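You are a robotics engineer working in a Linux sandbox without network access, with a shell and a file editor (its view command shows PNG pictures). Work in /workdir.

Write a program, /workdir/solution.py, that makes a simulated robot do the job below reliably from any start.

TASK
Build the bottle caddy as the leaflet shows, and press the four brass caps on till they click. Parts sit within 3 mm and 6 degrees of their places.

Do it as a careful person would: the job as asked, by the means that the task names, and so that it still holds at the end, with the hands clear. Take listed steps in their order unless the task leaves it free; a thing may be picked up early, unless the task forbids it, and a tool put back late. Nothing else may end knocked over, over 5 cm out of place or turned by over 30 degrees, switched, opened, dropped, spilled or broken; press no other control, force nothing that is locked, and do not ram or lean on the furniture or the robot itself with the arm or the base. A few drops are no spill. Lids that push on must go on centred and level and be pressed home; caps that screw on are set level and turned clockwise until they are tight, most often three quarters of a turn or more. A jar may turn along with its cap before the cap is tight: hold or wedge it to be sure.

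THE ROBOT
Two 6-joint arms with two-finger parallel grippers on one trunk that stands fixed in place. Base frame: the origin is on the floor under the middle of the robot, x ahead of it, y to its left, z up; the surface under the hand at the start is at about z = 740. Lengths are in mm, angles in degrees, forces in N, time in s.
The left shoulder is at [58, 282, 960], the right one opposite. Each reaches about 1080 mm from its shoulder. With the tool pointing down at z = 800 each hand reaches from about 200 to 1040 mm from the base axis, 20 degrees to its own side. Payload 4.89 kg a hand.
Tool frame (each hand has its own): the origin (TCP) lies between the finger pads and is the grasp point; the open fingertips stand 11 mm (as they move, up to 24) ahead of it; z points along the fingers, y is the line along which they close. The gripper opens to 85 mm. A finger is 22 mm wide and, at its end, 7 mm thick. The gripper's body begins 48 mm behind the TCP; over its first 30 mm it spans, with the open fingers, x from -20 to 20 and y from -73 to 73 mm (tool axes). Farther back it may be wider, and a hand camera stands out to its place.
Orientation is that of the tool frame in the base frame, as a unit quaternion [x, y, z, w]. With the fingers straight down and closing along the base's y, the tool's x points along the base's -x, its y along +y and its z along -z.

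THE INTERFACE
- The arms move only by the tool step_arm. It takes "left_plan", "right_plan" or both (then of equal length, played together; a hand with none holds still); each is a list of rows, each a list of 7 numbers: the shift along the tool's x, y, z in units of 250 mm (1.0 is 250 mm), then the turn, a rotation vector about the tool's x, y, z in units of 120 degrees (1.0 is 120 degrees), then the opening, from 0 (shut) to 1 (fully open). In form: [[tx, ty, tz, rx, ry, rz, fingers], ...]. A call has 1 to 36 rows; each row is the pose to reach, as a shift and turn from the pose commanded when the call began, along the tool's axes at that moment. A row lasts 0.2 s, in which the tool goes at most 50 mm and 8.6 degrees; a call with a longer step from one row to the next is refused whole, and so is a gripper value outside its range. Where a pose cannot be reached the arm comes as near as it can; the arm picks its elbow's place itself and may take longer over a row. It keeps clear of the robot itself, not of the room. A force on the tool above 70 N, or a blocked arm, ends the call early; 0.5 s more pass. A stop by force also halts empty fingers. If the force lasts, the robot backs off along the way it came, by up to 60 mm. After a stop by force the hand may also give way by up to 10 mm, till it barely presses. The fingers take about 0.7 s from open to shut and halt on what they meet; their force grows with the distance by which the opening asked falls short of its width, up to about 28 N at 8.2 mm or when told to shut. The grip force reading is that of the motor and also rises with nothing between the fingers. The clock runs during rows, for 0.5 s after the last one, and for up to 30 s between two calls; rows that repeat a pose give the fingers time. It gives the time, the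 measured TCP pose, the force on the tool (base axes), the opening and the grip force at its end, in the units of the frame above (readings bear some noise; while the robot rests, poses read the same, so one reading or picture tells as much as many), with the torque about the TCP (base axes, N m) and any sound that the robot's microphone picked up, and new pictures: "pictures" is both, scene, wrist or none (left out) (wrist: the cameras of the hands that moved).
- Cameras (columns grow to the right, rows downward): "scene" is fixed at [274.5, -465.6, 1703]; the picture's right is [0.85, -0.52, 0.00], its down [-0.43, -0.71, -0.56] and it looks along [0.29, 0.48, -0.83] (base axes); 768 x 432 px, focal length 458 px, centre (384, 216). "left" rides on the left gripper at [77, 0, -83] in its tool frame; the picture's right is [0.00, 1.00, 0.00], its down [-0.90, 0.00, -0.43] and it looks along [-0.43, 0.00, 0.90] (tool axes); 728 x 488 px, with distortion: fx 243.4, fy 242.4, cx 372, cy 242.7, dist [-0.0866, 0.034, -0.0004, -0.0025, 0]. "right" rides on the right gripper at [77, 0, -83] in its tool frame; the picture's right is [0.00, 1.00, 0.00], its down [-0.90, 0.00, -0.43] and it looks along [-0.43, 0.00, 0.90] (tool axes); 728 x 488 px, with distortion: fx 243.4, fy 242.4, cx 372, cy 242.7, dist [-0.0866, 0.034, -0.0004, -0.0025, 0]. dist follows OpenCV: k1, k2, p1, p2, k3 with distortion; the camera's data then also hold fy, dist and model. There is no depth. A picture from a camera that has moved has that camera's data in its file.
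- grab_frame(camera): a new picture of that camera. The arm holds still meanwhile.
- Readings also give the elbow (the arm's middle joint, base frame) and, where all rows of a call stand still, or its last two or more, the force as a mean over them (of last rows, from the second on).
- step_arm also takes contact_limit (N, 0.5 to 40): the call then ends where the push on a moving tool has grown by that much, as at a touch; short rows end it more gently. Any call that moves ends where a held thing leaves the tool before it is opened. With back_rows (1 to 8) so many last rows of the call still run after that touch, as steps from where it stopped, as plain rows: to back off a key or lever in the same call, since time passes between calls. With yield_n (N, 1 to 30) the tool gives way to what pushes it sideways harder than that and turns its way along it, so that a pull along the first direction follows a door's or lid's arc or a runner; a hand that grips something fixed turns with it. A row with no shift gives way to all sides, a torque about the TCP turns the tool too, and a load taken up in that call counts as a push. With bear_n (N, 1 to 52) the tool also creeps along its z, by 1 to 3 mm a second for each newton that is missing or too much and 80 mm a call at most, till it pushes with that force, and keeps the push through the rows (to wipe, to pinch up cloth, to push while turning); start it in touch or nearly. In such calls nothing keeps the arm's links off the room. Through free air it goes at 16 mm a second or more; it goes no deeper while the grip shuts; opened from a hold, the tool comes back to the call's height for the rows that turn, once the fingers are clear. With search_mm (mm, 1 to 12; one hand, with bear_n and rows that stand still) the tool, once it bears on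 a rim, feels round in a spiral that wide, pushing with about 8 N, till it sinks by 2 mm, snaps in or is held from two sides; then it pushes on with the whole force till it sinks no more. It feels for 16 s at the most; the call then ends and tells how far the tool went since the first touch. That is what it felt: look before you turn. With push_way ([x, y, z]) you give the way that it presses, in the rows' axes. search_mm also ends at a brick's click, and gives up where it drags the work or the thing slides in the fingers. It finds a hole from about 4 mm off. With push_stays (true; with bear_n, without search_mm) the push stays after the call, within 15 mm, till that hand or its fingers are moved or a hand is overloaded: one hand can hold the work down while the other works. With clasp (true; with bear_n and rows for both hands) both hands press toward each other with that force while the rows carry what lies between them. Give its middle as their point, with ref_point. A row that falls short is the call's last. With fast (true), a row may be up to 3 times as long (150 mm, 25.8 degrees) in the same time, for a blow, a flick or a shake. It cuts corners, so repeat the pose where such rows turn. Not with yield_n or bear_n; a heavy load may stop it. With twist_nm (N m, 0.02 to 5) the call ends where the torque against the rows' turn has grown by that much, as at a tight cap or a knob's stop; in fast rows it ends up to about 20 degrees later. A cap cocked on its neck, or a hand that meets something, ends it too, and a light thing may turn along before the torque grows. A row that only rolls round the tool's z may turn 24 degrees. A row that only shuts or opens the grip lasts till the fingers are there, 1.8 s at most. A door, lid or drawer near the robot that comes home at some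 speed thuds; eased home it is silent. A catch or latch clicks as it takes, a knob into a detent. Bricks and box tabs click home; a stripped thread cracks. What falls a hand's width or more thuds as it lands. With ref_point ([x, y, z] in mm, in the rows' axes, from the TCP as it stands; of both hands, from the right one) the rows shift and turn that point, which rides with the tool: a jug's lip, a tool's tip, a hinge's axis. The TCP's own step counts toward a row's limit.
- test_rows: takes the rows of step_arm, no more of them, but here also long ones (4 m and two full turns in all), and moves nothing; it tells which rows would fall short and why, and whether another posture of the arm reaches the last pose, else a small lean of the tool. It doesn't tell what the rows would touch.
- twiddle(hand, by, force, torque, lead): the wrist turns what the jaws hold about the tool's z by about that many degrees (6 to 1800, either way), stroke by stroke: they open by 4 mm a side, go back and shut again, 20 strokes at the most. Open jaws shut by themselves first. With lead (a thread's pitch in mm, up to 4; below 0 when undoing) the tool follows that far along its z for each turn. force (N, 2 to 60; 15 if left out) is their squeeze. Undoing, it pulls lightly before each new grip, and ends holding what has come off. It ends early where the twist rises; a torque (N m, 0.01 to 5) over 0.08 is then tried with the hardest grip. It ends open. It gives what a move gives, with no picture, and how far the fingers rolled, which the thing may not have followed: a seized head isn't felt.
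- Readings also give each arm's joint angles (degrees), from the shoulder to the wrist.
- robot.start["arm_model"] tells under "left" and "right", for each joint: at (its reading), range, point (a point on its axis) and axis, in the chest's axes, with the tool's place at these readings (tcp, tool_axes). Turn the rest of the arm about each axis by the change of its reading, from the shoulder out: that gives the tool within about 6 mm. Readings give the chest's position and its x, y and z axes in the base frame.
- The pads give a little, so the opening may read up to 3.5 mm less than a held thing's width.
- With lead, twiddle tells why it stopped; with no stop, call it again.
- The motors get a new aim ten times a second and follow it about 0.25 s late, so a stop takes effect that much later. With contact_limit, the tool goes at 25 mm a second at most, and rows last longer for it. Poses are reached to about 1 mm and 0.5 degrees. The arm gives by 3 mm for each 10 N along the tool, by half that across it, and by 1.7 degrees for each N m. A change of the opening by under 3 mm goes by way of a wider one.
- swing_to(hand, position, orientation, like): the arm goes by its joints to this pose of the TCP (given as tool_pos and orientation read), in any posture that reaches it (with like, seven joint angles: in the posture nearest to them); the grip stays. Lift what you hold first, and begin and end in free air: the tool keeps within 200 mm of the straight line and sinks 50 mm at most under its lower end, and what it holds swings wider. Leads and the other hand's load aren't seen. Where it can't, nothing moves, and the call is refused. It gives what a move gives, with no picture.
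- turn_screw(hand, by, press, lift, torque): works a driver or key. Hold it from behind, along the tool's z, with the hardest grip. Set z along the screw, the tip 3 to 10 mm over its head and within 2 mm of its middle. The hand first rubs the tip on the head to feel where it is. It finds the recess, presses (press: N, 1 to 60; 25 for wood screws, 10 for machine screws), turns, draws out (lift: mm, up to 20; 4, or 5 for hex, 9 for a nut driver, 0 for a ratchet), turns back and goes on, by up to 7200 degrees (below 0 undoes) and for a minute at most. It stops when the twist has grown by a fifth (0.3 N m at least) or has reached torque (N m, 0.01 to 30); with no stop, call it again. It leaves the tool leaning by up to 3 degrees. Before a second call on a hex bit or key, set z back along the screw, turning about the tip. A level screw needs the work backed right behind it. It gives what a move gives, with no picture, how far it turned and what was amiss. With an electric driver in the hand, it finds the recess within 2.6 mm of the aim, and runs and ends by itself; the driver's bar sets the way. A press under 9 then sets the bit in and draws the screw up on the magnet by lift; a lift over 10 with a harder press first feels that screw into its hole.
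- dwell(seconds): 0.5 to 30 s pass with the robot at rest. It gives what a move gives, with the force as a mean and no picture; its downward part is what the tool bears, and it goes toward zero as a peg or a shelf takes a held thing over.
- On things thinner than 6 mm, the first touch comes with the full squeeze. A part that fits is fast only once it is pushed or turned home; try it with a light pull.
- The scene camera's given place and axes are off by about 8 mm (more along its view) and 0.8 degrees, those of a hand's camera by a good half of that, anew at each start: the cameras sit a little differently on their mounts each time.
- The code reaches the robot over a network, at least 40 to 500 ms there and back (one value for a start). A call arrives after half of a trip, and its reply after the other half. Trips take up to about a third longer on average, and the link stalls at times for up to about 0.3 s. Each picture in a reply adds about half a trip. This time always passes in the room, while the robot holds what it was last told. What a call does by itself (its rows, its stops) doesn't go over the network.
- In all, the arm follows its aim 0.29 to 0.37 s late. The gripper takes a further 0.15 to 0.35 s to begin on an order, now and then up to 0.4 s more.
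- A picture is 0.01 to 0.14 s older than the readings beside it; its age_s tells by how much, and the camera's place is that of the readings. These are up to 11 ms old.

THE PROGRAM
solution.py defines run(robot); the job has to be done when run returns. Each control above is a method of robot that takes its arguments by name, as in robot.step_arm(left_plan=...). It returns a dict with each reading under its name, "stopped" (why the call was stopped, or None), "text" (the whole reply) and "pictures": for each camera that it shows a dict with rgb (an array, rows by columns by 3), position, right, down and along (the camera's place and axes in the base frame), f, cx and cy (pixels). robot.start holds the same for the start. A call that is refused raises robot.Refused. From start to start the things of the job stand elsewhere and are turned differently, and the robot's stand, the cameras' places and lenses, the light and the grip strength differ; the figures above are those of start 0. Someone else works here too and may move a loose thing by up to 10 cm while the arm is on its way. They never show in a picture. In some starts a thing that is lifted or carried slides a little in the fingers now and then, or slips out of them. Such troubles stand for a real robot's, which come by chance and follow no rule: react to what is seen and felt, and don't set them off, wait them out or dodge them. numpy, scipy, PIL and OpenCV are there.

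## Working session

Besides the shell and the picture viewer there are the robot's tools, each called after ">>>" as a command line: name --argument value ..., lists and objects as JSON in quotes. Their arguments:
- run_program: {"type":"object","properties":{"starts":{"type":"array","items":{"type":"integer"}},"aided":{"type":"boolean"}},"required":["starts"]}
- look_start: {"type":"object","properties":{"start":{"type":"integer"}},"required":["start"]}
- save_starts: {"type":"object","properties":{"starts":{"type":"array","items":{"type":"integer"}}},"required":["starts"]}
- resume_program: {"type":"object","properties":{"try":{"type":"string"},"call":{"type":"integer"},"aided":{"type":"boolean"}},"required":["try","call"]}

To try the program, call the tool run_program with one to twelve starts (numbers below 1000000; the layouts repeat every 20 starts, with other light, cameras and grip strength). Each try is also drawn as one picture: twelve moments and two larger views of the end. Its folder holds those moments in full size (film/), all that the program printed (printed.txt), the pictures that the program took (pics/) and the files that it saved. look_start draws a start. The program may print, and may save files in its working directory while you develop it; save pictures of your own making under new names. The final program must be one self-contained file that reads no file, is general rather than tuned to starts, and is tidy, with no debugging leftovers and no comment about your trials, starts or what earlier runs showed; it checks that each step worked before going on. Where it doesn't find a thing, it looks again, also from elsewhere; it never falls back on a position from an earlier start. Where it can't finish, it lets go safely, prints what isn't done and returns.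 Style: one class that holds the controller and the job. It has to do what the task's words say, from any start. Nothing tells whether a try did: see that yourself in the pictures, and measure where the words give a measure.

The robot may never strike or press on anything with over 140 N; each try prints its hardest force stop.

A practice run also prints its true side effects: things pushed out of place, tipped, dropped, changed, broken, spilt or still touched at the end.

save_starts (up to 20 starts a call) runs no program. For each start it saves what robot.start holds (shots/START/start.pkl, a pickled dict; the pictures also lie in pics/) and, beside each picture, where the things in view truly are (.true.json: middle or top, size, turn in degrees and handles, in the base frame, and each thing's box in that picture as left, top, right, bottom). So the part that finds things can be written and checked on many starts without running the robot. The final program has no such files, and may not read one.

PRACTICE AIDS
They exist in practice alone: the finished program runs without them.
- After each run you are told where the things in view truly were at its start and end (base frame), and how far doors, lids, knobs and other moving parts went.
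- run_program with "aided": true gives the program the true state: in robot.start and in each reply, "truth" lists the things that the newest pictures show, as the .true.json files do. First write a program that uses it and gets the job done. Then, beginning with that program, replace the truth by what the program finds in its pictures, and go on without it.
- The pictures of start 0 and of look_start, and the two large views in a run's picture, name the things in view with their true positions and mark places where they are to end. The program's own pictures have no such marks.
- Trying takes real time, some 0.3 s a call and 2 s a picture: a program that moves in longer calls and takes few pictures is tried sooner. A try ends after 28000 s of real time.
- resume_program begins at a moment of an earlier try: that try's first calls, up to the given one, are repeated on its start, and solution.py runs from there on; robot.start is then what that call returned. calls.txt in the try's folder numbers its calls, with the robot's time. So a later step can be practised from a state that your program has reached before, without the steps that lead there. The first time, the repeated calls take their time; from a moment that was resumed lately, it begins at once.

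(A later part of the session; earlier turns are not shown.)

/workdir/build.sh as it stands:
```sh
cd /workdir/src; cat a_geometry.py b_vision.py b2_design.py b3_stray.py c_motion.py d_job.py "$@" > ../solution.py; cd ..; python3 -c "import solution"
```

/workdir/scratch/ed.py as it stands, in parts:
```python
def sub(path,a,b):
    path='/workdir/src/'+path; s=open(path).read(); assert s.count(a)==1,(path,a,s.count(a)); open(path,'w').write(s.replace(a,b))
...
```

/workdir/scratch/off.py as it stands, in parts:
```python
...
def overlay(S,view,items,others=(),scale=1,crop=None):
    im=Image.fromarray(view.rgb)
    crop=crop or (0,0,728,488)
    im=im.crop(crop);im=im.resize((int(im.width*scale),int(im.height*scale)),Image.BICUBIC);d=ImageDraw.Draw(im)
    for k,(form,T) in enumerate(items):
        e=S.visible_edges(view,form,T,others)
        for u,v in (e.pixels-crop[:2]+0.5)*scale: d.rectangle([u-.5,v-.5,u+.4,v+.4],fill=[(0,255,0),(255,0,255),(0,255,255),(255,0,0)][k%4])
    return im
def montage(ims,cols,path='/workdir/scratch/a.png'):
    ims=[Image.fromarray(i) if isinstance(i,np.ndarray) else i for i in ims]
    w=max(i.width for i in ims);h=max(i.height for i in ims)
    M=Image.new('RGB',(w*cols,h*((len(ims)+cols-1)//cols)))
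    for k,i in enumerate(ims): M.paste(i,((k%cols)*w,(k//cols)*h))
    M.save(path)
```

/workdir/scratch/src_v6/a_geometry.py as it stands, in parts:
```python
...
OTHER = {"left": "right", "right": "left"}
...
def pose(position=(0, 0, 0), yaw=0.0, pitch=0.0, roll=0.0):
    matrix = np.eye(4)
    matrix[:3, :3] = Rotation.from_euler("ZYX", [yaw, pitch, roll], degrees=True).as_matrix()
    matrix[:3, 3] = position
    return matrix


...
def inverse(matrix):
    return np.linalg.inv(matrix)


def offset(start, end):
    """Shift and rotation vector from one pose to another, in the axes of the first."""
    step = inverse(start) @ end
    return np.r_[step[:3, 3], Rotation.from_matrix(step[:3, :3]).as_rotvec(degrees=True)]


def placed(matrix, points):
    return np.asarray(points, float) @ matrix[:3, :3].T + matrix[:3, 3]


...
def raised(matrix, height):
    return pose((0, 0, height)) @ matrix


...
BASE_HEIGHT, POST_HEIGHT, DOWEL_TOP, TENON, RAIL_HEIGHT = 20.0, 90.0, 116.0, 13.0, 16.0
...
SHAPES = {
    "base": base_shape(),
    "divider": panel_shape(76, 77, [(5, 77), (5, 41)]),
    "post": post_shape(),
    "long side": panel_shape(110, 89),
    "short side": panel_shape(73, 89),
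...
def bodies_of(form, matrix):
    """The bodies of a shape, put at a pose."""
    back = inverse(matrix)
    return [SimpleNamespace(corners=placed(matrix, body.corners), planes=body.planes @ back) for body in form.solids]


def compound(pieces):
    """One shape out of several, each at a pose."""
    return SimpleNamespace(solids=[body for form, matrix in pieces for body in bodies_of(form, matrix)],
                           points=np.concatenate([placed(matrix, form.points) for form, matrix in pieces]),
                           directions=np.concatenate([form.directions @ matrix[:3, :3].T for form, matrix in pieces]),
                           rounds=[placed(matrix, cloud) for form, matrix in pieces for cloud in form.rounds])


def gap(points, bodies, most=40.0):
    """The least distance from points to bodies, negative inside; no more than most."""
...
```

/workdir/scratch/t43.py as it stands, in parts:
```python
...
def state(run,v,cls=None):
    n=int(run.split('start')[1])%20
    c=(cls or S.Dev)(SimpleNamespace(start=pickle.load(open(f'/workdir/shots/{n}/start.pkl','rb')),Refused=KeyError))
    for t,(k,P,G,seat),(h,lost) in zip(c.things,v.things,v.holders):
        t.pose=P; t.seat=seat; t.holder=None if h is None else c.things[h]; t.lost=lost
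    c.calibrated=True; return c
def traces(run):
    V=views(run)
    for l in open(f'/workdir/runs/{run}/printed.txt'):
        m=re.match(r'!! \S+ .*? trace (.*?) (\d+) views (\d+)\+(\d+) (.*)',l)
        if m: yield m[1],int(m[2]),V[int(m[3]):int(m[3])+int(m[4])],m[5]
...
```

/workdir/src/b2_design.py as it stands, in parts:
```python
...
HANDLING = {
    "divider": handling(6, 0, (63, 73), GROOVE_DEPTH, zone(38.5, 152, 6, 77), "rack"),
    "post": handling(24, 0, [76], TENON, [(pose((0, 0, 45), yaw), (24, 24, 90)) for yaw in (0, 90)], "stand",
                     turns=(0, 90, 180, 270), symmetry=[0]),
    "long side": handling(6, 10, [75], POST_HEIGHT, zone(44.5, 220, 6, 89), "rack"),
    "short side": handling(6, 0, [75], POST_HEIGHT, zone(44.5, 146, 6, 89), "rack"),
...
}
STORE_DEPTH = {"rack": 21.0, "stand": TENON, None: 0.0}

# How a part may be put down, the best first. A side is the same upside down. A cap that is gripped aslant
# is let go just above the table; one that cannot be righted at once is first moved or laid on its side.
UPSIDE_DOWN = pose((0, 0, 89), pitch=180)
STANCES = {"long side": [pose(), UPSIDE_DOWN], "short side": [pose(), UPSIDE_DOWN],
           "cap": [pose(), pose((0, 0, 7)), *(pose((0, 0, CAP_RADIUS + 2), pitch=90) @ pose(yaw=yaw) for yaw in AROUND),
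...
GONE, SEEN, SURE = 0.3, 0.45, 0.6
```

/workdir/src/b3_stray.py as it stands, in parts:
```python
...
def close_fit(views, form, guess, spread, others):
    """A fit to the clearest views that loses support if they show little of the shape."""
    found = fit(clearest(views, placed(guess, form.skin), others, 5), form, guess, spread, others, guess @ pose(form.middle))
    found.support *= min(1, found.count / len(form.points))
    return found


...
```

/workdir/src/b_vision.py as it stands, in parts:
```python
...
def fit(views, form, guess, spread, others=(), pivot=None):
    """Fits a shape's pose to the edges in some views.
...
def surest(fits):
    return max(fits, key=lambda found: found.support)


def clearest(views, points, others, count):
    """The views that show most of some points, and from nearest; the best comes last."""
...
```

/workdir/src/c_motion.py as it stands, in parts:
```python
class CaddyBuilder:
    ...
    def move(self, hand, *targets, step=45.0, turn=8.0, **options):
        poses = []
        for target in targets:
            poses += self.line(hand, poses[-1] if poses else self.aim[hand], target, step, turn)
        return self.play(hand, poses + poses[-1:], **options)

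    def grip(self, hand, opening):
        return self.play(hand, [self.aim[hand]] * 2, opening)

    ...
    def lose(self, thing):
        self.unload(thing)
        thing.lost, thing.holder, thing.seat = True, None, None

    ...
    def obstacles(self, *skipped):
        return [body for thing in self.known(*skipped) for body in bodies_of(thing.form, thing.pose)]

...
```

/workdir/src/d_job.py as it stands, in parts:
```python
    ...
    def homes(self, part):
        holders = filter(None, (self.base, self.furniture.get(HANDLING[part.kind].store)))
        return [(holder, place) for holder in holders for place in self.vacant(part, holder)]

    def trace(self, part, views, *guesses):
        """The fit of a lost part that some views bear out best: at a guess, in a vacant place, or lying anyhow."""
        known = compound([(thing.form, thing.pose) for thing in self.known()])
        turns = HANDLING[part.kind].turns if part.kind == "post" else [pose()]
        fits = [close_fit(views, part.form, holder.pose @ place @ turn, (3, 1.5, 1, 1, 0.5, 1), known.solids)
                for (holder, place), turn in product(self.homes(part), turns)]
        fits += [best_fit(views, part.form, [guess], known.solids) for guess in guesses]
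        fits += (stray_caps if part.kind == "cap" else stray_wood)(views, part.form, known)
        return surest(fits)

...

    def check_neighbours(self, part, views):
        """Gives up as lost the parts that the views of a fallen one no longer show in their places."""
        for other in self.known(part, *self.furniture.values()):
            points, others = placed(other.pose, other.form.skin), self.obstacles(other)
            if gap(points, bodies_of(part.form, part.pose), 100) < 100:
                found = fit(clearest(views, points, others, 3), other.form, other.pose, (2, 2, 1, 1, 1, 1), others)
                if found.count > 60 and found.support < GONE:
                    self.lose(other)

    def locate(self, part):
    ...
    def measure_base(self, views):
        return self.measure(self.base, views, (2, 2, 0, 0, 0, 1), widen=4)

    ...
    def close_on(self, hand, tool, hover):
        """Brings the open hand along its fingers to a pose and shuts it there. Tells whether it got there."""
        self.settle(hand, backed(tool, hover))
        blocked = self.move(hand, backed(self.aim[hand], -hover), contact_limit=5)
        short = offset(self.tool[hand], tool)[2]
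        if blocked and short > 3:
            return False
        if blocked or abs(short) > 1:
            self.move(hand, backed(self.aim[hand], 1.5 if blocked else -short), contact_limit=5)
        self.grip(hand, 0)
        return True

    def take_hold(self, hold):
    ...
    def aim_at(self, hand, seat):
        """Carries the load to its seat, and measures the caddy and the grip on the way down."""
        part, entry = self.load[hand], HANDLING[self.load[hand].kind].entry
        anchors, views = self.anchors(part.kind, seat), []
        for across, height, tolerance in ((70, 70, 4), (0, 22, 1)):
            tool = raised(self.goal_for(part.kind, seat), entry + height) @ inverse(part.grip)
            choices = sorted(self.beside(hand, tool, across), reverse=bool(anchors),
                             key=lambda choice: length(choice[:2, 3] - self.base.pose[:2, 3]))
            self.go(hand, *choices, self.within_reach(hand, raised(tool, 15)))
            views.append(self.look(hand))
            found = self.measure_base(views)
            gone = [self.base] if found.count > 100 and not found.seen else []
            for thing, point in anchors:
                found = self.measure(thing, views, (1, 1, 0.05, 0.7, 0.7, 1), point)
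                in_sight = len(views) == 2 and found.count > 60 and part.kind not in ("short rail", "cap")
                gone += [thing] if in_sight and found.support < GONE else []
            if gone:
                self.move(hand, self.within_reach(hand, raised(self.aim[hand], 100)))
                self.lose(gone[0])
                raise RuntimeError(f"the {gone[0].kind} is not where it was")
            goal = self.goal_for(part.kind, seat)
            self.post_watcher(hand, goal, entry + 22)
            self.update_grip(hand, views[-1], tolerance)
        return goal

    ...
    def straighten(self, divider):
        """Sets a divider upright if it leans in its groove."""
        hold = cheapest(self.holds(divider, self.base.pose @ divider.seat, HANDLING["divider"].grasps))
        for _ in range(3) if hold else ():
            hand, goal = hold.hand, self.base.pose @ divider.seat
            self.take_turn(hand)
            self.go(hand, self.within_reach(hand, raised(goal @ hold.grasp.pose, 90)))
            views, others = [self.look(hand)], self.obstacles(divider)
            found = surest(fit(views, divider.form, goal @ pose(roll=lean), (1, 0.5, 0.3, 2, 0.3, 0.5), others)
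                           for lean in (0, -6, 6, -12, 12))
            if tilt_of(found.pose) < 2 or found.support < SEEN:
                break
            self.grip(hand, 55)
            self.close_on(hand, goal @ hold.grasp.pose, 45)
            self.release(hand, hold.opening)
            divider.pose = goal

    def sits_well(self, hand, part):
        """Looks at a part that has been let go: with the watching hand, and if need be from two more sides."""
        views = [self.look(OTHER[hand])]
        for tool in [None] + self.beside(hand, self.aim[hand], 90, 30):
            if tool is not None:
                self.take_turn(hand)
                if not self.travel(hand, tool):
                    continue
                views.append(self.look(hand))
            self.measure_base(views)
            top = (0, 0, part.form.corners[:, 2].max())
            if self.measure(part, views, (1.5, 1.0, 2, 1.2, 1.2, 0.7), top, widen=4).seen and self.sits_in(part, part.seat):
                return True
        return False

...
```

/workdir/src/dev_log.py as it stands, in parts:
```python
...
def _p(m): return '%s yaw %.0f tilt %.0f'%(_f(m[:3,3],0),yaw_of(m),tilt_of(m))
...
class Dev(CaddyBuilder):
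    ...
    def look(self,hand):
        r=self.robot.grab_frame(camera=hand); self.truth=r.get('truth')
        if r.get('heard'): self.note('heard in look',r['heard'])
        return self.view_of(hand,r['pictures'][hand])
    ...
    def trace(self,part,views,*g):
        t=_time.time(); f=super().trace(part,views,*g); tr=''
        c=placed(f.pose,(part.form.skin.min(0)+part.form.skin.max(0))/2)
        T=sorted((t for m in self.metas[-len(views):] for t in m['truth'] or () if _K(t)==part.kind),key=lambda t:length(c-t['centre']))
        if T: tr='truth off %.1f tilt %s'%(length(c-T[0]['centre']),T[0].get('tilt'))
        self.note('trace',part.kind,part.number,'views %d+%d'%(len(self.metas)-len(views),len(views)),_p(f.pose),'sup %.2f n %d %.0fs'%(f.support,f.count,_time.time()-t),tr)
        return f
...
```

```bash
cd /workdir/scratch; export OMP_NUM_THREADS=1; grep -n -i -B1 -A3 leaflet ../src/a_geometry.py | head -40; cat > u4.py <<'E'
from t43 import *
run='014_start111'
T=list(traces(run)); ims=[]
for k in (2,3,9):
    kind,num,vs,old=T[k]
    c=state(run,vs[-1]); part=c.things[num]; c.lose(part); c.metas=[vars(v) for v in vs]
    f=c.trace(part,vs); L=c.furniture['leaflet']
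    print(old, 'leaflet',S._p(L.pose),'gap',S.gap(S.placed(f.pose,part.form.skin),S.bodies_of(L.form,L.pose)), 'local',S.placed(S.inverse(L.pose)@f.pose,part.form.solids[0].corners).round())
    for v in S.clearest(vs,S.placed(f.pose,part.form.skin),c.obstacles(),2):
        ims.append(overlay(S,v,[(part.form,f.pose),(L.form,L.pose)],[]))
montage(ims,2)
E
python3 u4.py
```

```text
1:"""Builds the bottle caddy of the leaflet with two arms.
2-
3-Every part has a known shape. It is found by fitting that shape's edges to the
4-pictures of the hand cameras, which are first calibrated on the caddy's base.
--
249-
250:def leaflet_shape():
251-    """A sheet that leans back on a prop, from its foot toward +x."""
252-    sheet = [(0, -210, 0), (0, 210, 0), (148.5, 210, 257), (148.5, -210, 257)]
253-    return shape([slab([(0, 0), (148.5, 257), (200, 0)], 210)], loop(sheet))
--
267-    "stand": block_shape(115, 18, 20),
268:    "leaflet": leaflet_shape(),
269-    "finished caddy": shape([box(130, 93, (0, DOWEL_TOP + 10)), box(113, 5, (0, 200))]),
270-}
271-
!! 0.0  trace divider 4 views 0+8 [902 -31 812] yaw 85 tilt 147 sup 0.60 n 710 16s 
[902 -31 812] yaw 85 tilt 147 sup 0.60 n 710 26s  leaflet [875 125 740] yaw -4 tilt 0 gap -1.0934289924077802 local [[  34. -230.   74.]
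 [  -8. -229.    9.]
 [  39. -230.   71.]
 [  -3. -229.    6.]
 [  37.  -78.   74.]
 [  -5.  -77.    9.]
 [  42.  -78.   71.]
 [   1.  -77.    6.]]
!! 0.0  trace divider 4 views 0+8 [868 42 746] yaw -95 tilt 31 sup 0.59 n 865 14s 
[868 42 746] yaw -95 tilt 31 sup 0.59 n 865 41s  leaflet [875 125 740] yaw -4 tilt 0 gap -2.607639462792349 local [[  -2.   -7.    6.]
 [  38.   -7.   72.]
 [   3.   -7.    3.]
 [  43.   -7.   69.]
 [  -4. -159.    8.]
 [  35. -159.   75.]
 [   1. -159.    5.]
 [  40. -159.   71.]]
!! 0.0  trace short side 6 views 0+8 [610 195 750] yaw -180 tilt 0 sup 0.90 n 707 20s 
[610 195 750] yaw -180 tilt 0 sup 0.90 n 707 44s  leaflet [875 125 740] yaw -4 tilt 0 gap 40.0 local [[-197.   59.   10.]
 [-197.   59.   99.]
 [-196.   53.   10.]
 [-196.   53.   99.]
 [-342.   49.   10.]
 [-342.   49.   99.]
 [-342.   43.   10.]
 [-342.   43.   99.]]
```

View /workdir/scratch/a.png

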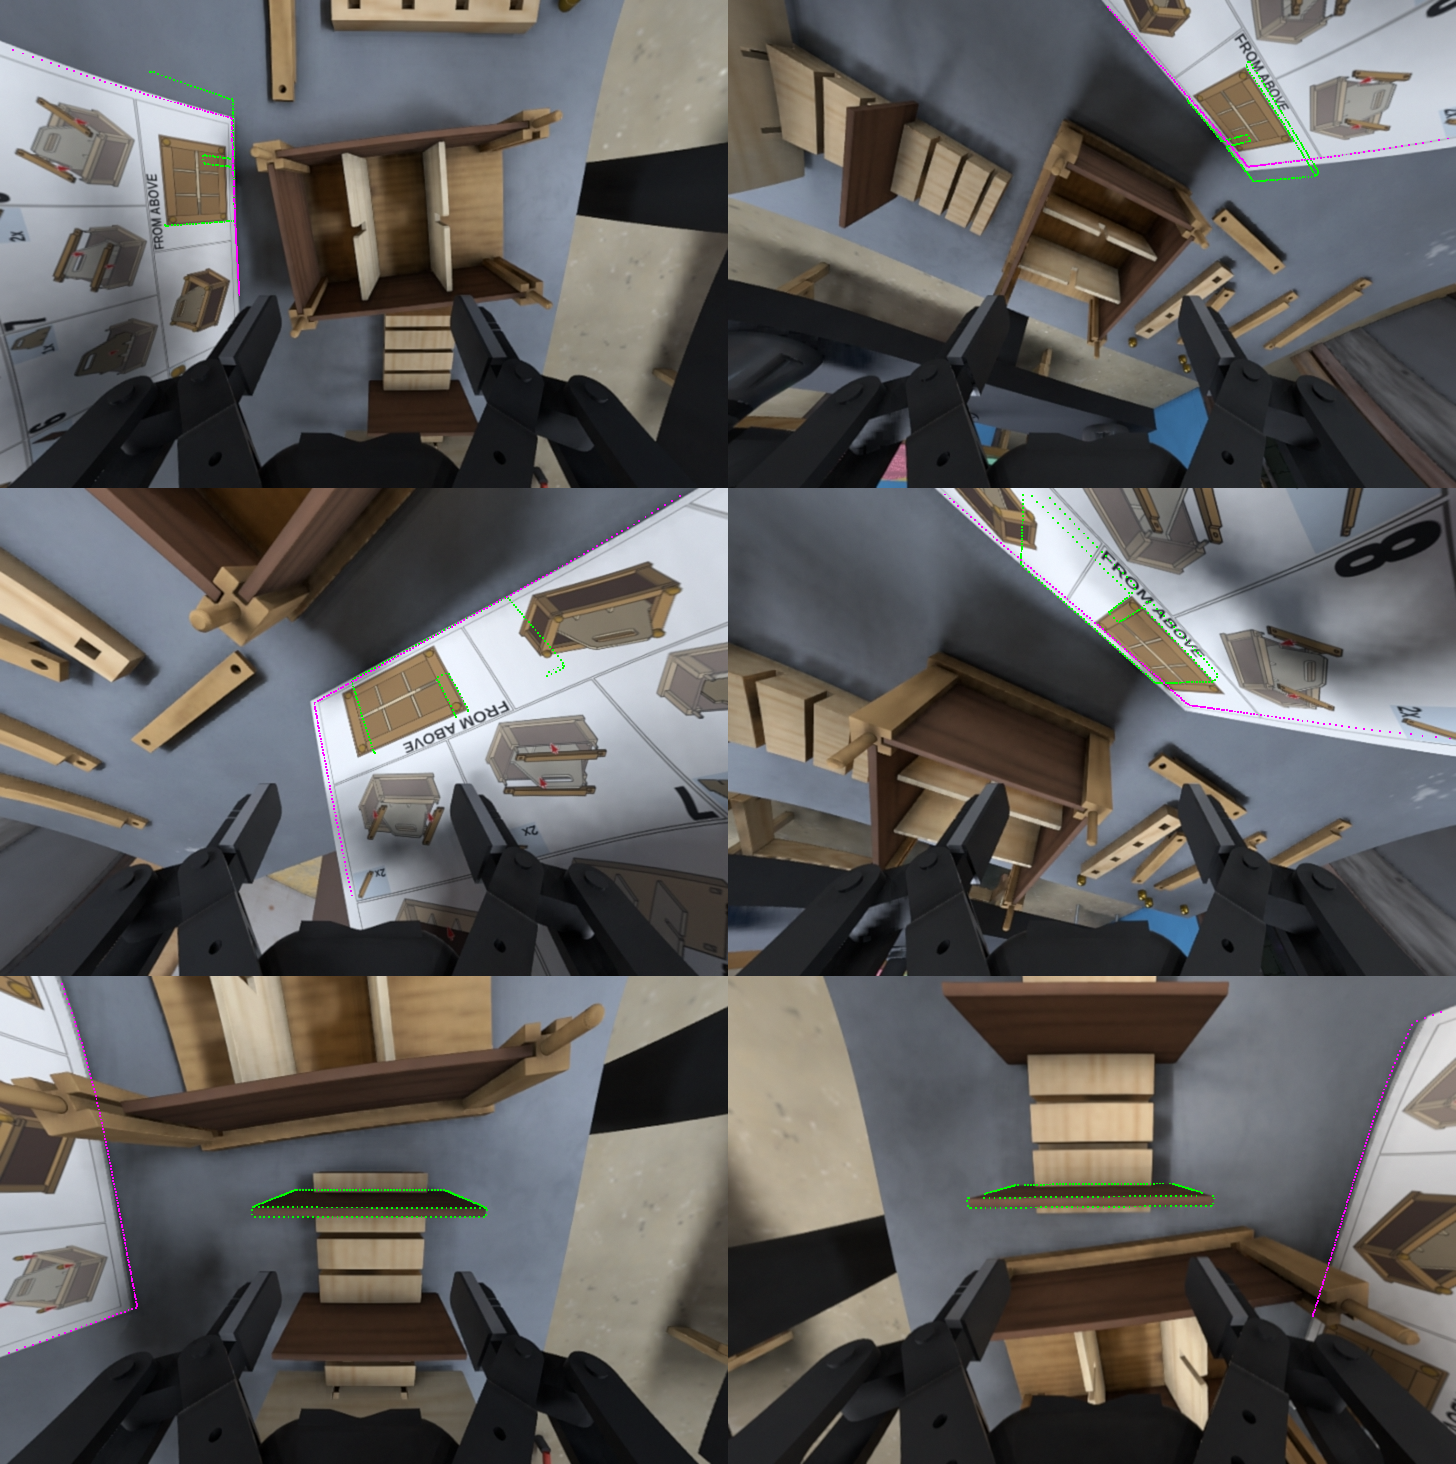

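```bash
cd /workdir/scratch; cp -r ../src src_v7; cat ed.py; cat > e1.py <<'E'
from ed import *
sub(D,'''STORE_DEPTH = {"rack": 21.0, "stand": TENON, None: 0.0}
''','''STORE_DEPTH = {"rack": 21.0, "stand": TENON, None: 0.0}

# How a part may stand in a place: a divider leans in its groove; a post is turned, or stands on the rim of its hole.
LEANS = [pose(roll=lean) for lean in (0, -6, 6, -12, 12)]
POSTURES = {"divider": LEANS, "post": [pose((0, 0, height)) @ turn for height in (0, TENON) for turn in HANDLING["post"].turns]}
''')
sub(J,'''        """The fit of a lost part that some views bear out best: at a guess, in a vacant place, or lying anyhow."""
        known = compound([(thing.form, thing.pose) for thing in self.known()])
        turns = HANDLING[part.kind].turns if part.kind == "post" else [pose()]
        fits = [close_fit(views, part.form, holder.pose @ place @ turn, (3, 1.5, 1, 1, 0.5, 1), known.solids)
                for (holder, place), turn in product(self.homes(part), turns)]
''','''        """The fit of a lost part that some views bear out best: at a guess, in a vacant place, or lying anyhow.
        The leaflet's drawings look like parts, so it is screened off."""
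        screen = (SHAPES["leaflet"], self.furniture["leaflet"].pose @ pose((-12, 0, 0)))
        known = compound([(thing.form, thing.pose) for thing in self.known()] + [screen])
        fits = [close_fit(views, part.form, holder.pose @ place @ way, (3, 1.5, 1, 1.5, 0.5, 1), known.solids)
                for (holder, place), way in product(self.homes(part), POSTURES.get(part.kind, [pose()]))]
''')
sub(J,'''    def check_neighbours(self, part, views):
''','''    def has_risen(self, part, views):
        """Whether a post has been drawn out of its hole by a side that rubbed in its groove."""
        if part.kind != "post":
            return False
        seated, risen = (fit(views, part.form, raised(part.pose, height), (1, 1, 1, 0.7, 0.7, 1), self.obstacles(part))
                         for height in (0, TENON))
        return risen.count > 60 and risen.support > max(SURE, seated.support + 0.15)

    def check_neighbours(self, part, views):
''')
sub(J,'''                found = fit(clearest(views, points, others, 3), other.form, other.pose, (2, 2, 1, 1, 1, 1), others)
                if found.count > 60 and found.support < GONE:
                    self.lose(other)
''','''                near, ways = clearest(views, points, others, 3), LEANS if other.kind == "divider" else [pose()]
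                found = surest(fit(near, other.form, other.pose @ way, (2, 2, 1, 1.5, 1, 1), others) for way in ways)
                if found.count > 60 and found.support < GONE or self.has_risen(other, near):
                    self.lose(other)
''')
sub(J,'''                gone += [thing] if in_sight and found.support < GONE else []
''','''                gone += [thing] if in_sight and (found.support < GONE or self.has_risen(thing, views)) else []
''')
sub(J,'''            found = surest(fit(views, divider.form, goal @ pose(roll=lean), (1, 0.5, 0.3, 2, 0.3, 0.5), others)
                           for lean in (0, -6, 6, -12, 12))
''','''            found = surest(fit(views, divider.form, goal @ lean, (1, 0.5, 0.3, 2, 0.3, 0.5), others) for lean in LEANS)
''')
sub(J,'''        views = [self.look(OTHER[hand])]
        for tool in [None]''','''        views, place = [self.look(OTHER[hand])], inverse(self.base.pose) @ part.pose
        for tool in [None]''')
sub(J,'''            self.measure_base(views)
            top = (0, 0, part.form.corners[:, 2].max())
''','''            self.measure_base(views)
            part.pose, top = self.base.pose @ place, (0, 0, part.form.corners[:, 2].max())
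''')
sub(J,'''        """Brings the open hand along its fingers to a pose and shuts it there. Tells whether it got there."""
''','''        """Brings the open hand along its fingers to a pose and shuts it there; where
        that draws the hand aside, it follows. Tells whether it got there."""
''')
sub(J,'''        self.grip(hand, 0)
        return True
''','''        before = self.tool[hand]
        self.grip(hand, 0)
        drawn = offset(before, self.tool[hand])[1]
        if abs(drawn) > 1:
            self.move(hand, self.aim[hand] @ pose((0, drawn, 0)))
        return True
''')
E
python3 e1.py; cd ..; sh build.sh dev_log.py; grep -n "not reached\|SWUNG" runs/014_*/printed.txt | cut -c1-260
```

```text
def sub(path,a,b):
    path='/workdir/src/'+path; s=open(path).read(); assert s.count(a)==1,(path,a,s.count(a)); open(path,'w').write(s.replace(a,b))
A,V,D,Y,C,J,L='a_geometry.py b_vision.py b2_design.py b3_stray.py c_motion.py d_job.py dev_log.py'.split()
runs/014_start108/printed.txt:999:    l 1485.6 26 [411.2 514.3 1050.2] yaw 1.7 d [-8.8 -5.7 0.2] F [-0.1 -0.3 0.1] w 85.3  the pose was not reached  
runs/014_start108/printed.txt:1000:!! 1485.6 cap not reached left [-8.8 -5.7 0.2] [-0.1 -0.3 0.1] [420 520 1050] yaw 0 tilt 0 time: 1485.6 left_tool_pos: [411.2, 514.3, 1050.2] left_orientation: [-0.015, 1.0, 0.006, 0.003] left_force: [0.3, -0.4, -0.3] left_me
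runs/014_start108/printed.txt:1002:!! 1489.2 cap SWUNG left [420 520 1080] yaw -0 tilt 0
runs/014_start112/printed.txt:343:    r 470.1 24 [409.3 -513.5 1051.6] yaw -0.7 d [-10.7 6.5 1.6] F [-0.2 0.1 0.2] w 85.2  the pose was not reached  
runs/014_start112/printed.txt:344:!! 470.1 long side not reached right [-10.7 6.5 1.6] [-0.2 0.1 0.2] [420 -520 1050] yaw 0 tilt 0 time: 470.1 left_tool_pos: [439.4, 138.7, 904.3] left_orientation: [0.733, 0.681, 0.002, -0.002] left_force: [0.6, 0.8, -0.7] lef
runs/014_start112/printed.txt:346:!! 473.0 long side SWUNG right [420 -520 1080] yaw -0 tilt 0
runs/014_start112/printed.txt:519:    r 699.9 17 [411.1 -524.8 1053.8] yaw -0.3 d [-8.9 -4.8 3.8] F [0.0 0.1 -0.1] w 85.2  the pose was not reached  
runs/014_start112/printed.txt:520:!! 699.9 short side not reached right [-8.9 -4.8 3.8] [0.0 0.1 -0.1] [420 -520 1050] yaw 0 tilt 0 time: 699.9 left_tool_pos: [678.0, 199.8, 904.1] left_orientation: [0.732, 0.681, 0.002, 0.003] left_force: [0.6, -0.1, 1.0] lef
runs/014_start112/printed.txt:522:!! 702.8 short side SWUNG right [420 -520 1082] yaw 0 tilt 0
```

```bash
cd /workdir; grep -n "^!!" runs/014_start106/printed.txt | cut -c1-200; grep -n "^!!" runs/014_start103/printed.txt | cut -c1-200
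```

```text
394:!! 586.2 long side relay long side  limit inf 13s left [-101 0 82] z[0.5 0.0 -0.9] t6 o20 c22.0 to [510 195 750] yaw -180 tilt 0 c23.1
464:!! 705.2 long side stuck at 35.7
472:!! 705.2 long side slid [-5.1 20.7 0.8]
480:!! 726.7 long side stuck at 13.8
486:!! 726.7 long side slid [0.4 -4.1 -0.9]
494:!! 747.6 long side stuck at 17.9
508:!! 772.9 long side stuck at 18.0
530:!! 807.9 long side stuck at 18.1
544:!! 830.2 long side stuck at 18.7
550:!! 835.0 long side TROUBLE the long side did not go in
553:!! 838.8 long side relay long side early limit inf 0s right [14 -0 90] z[-0.0 -0.0 -1.0] t6 o0 c0.0 to [510 232 750] yaw -180 tilt 0 c2.7
606:!! 960.3 long side trace long side 9 views 99+8 [514 232 750] yaw 180 tilt 0 sup 0.95 n 1010 57s 
625:!! 1033.2 long side trace long side 9 views 107+8 [515 232 750] yaw 180 tilt 0 sup 0.92 n 1148 108s 
626:!! 1033.2 long side in rack 
781:!! 1262.9 handle STRAIGHTEN
795:!! 1284.4 handle STRAIGHTEN
948:!! 1485.1 short rail TROUBLE the short rail is not where it was
970:!! 1528.9 short rail trace short rail 18 views 166+7 [480 -554 739] yaw -2 tilt 0 sup 0.97 n 730 36s 
996:!! 1604.2 short rail trace short rail 18 views 173+6 [480 -554 739] yaw 178 tilt 2 sup 0.96 n 1134 27s 
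1018:!! 1658.0 short rail slid [-1.2 0.7 6.9]
23:!! 30.4 survey survey (-60, 70)
393:!! 630.6 long side stuck at 18.4
405:!! 652.2 long side stuck at 18.2
434:!! 691.1 long side relay long side  limit inf 27s left [-101 0 82] z[0.5 0.0 -0.9] t6 o20 c22.0 to [560 195 750] yaw -180 tilt 0 c26.2
620:!! 975.3 handle STRAIGHTEN
633:!! 996.2 handle STRAIGHTEN
```

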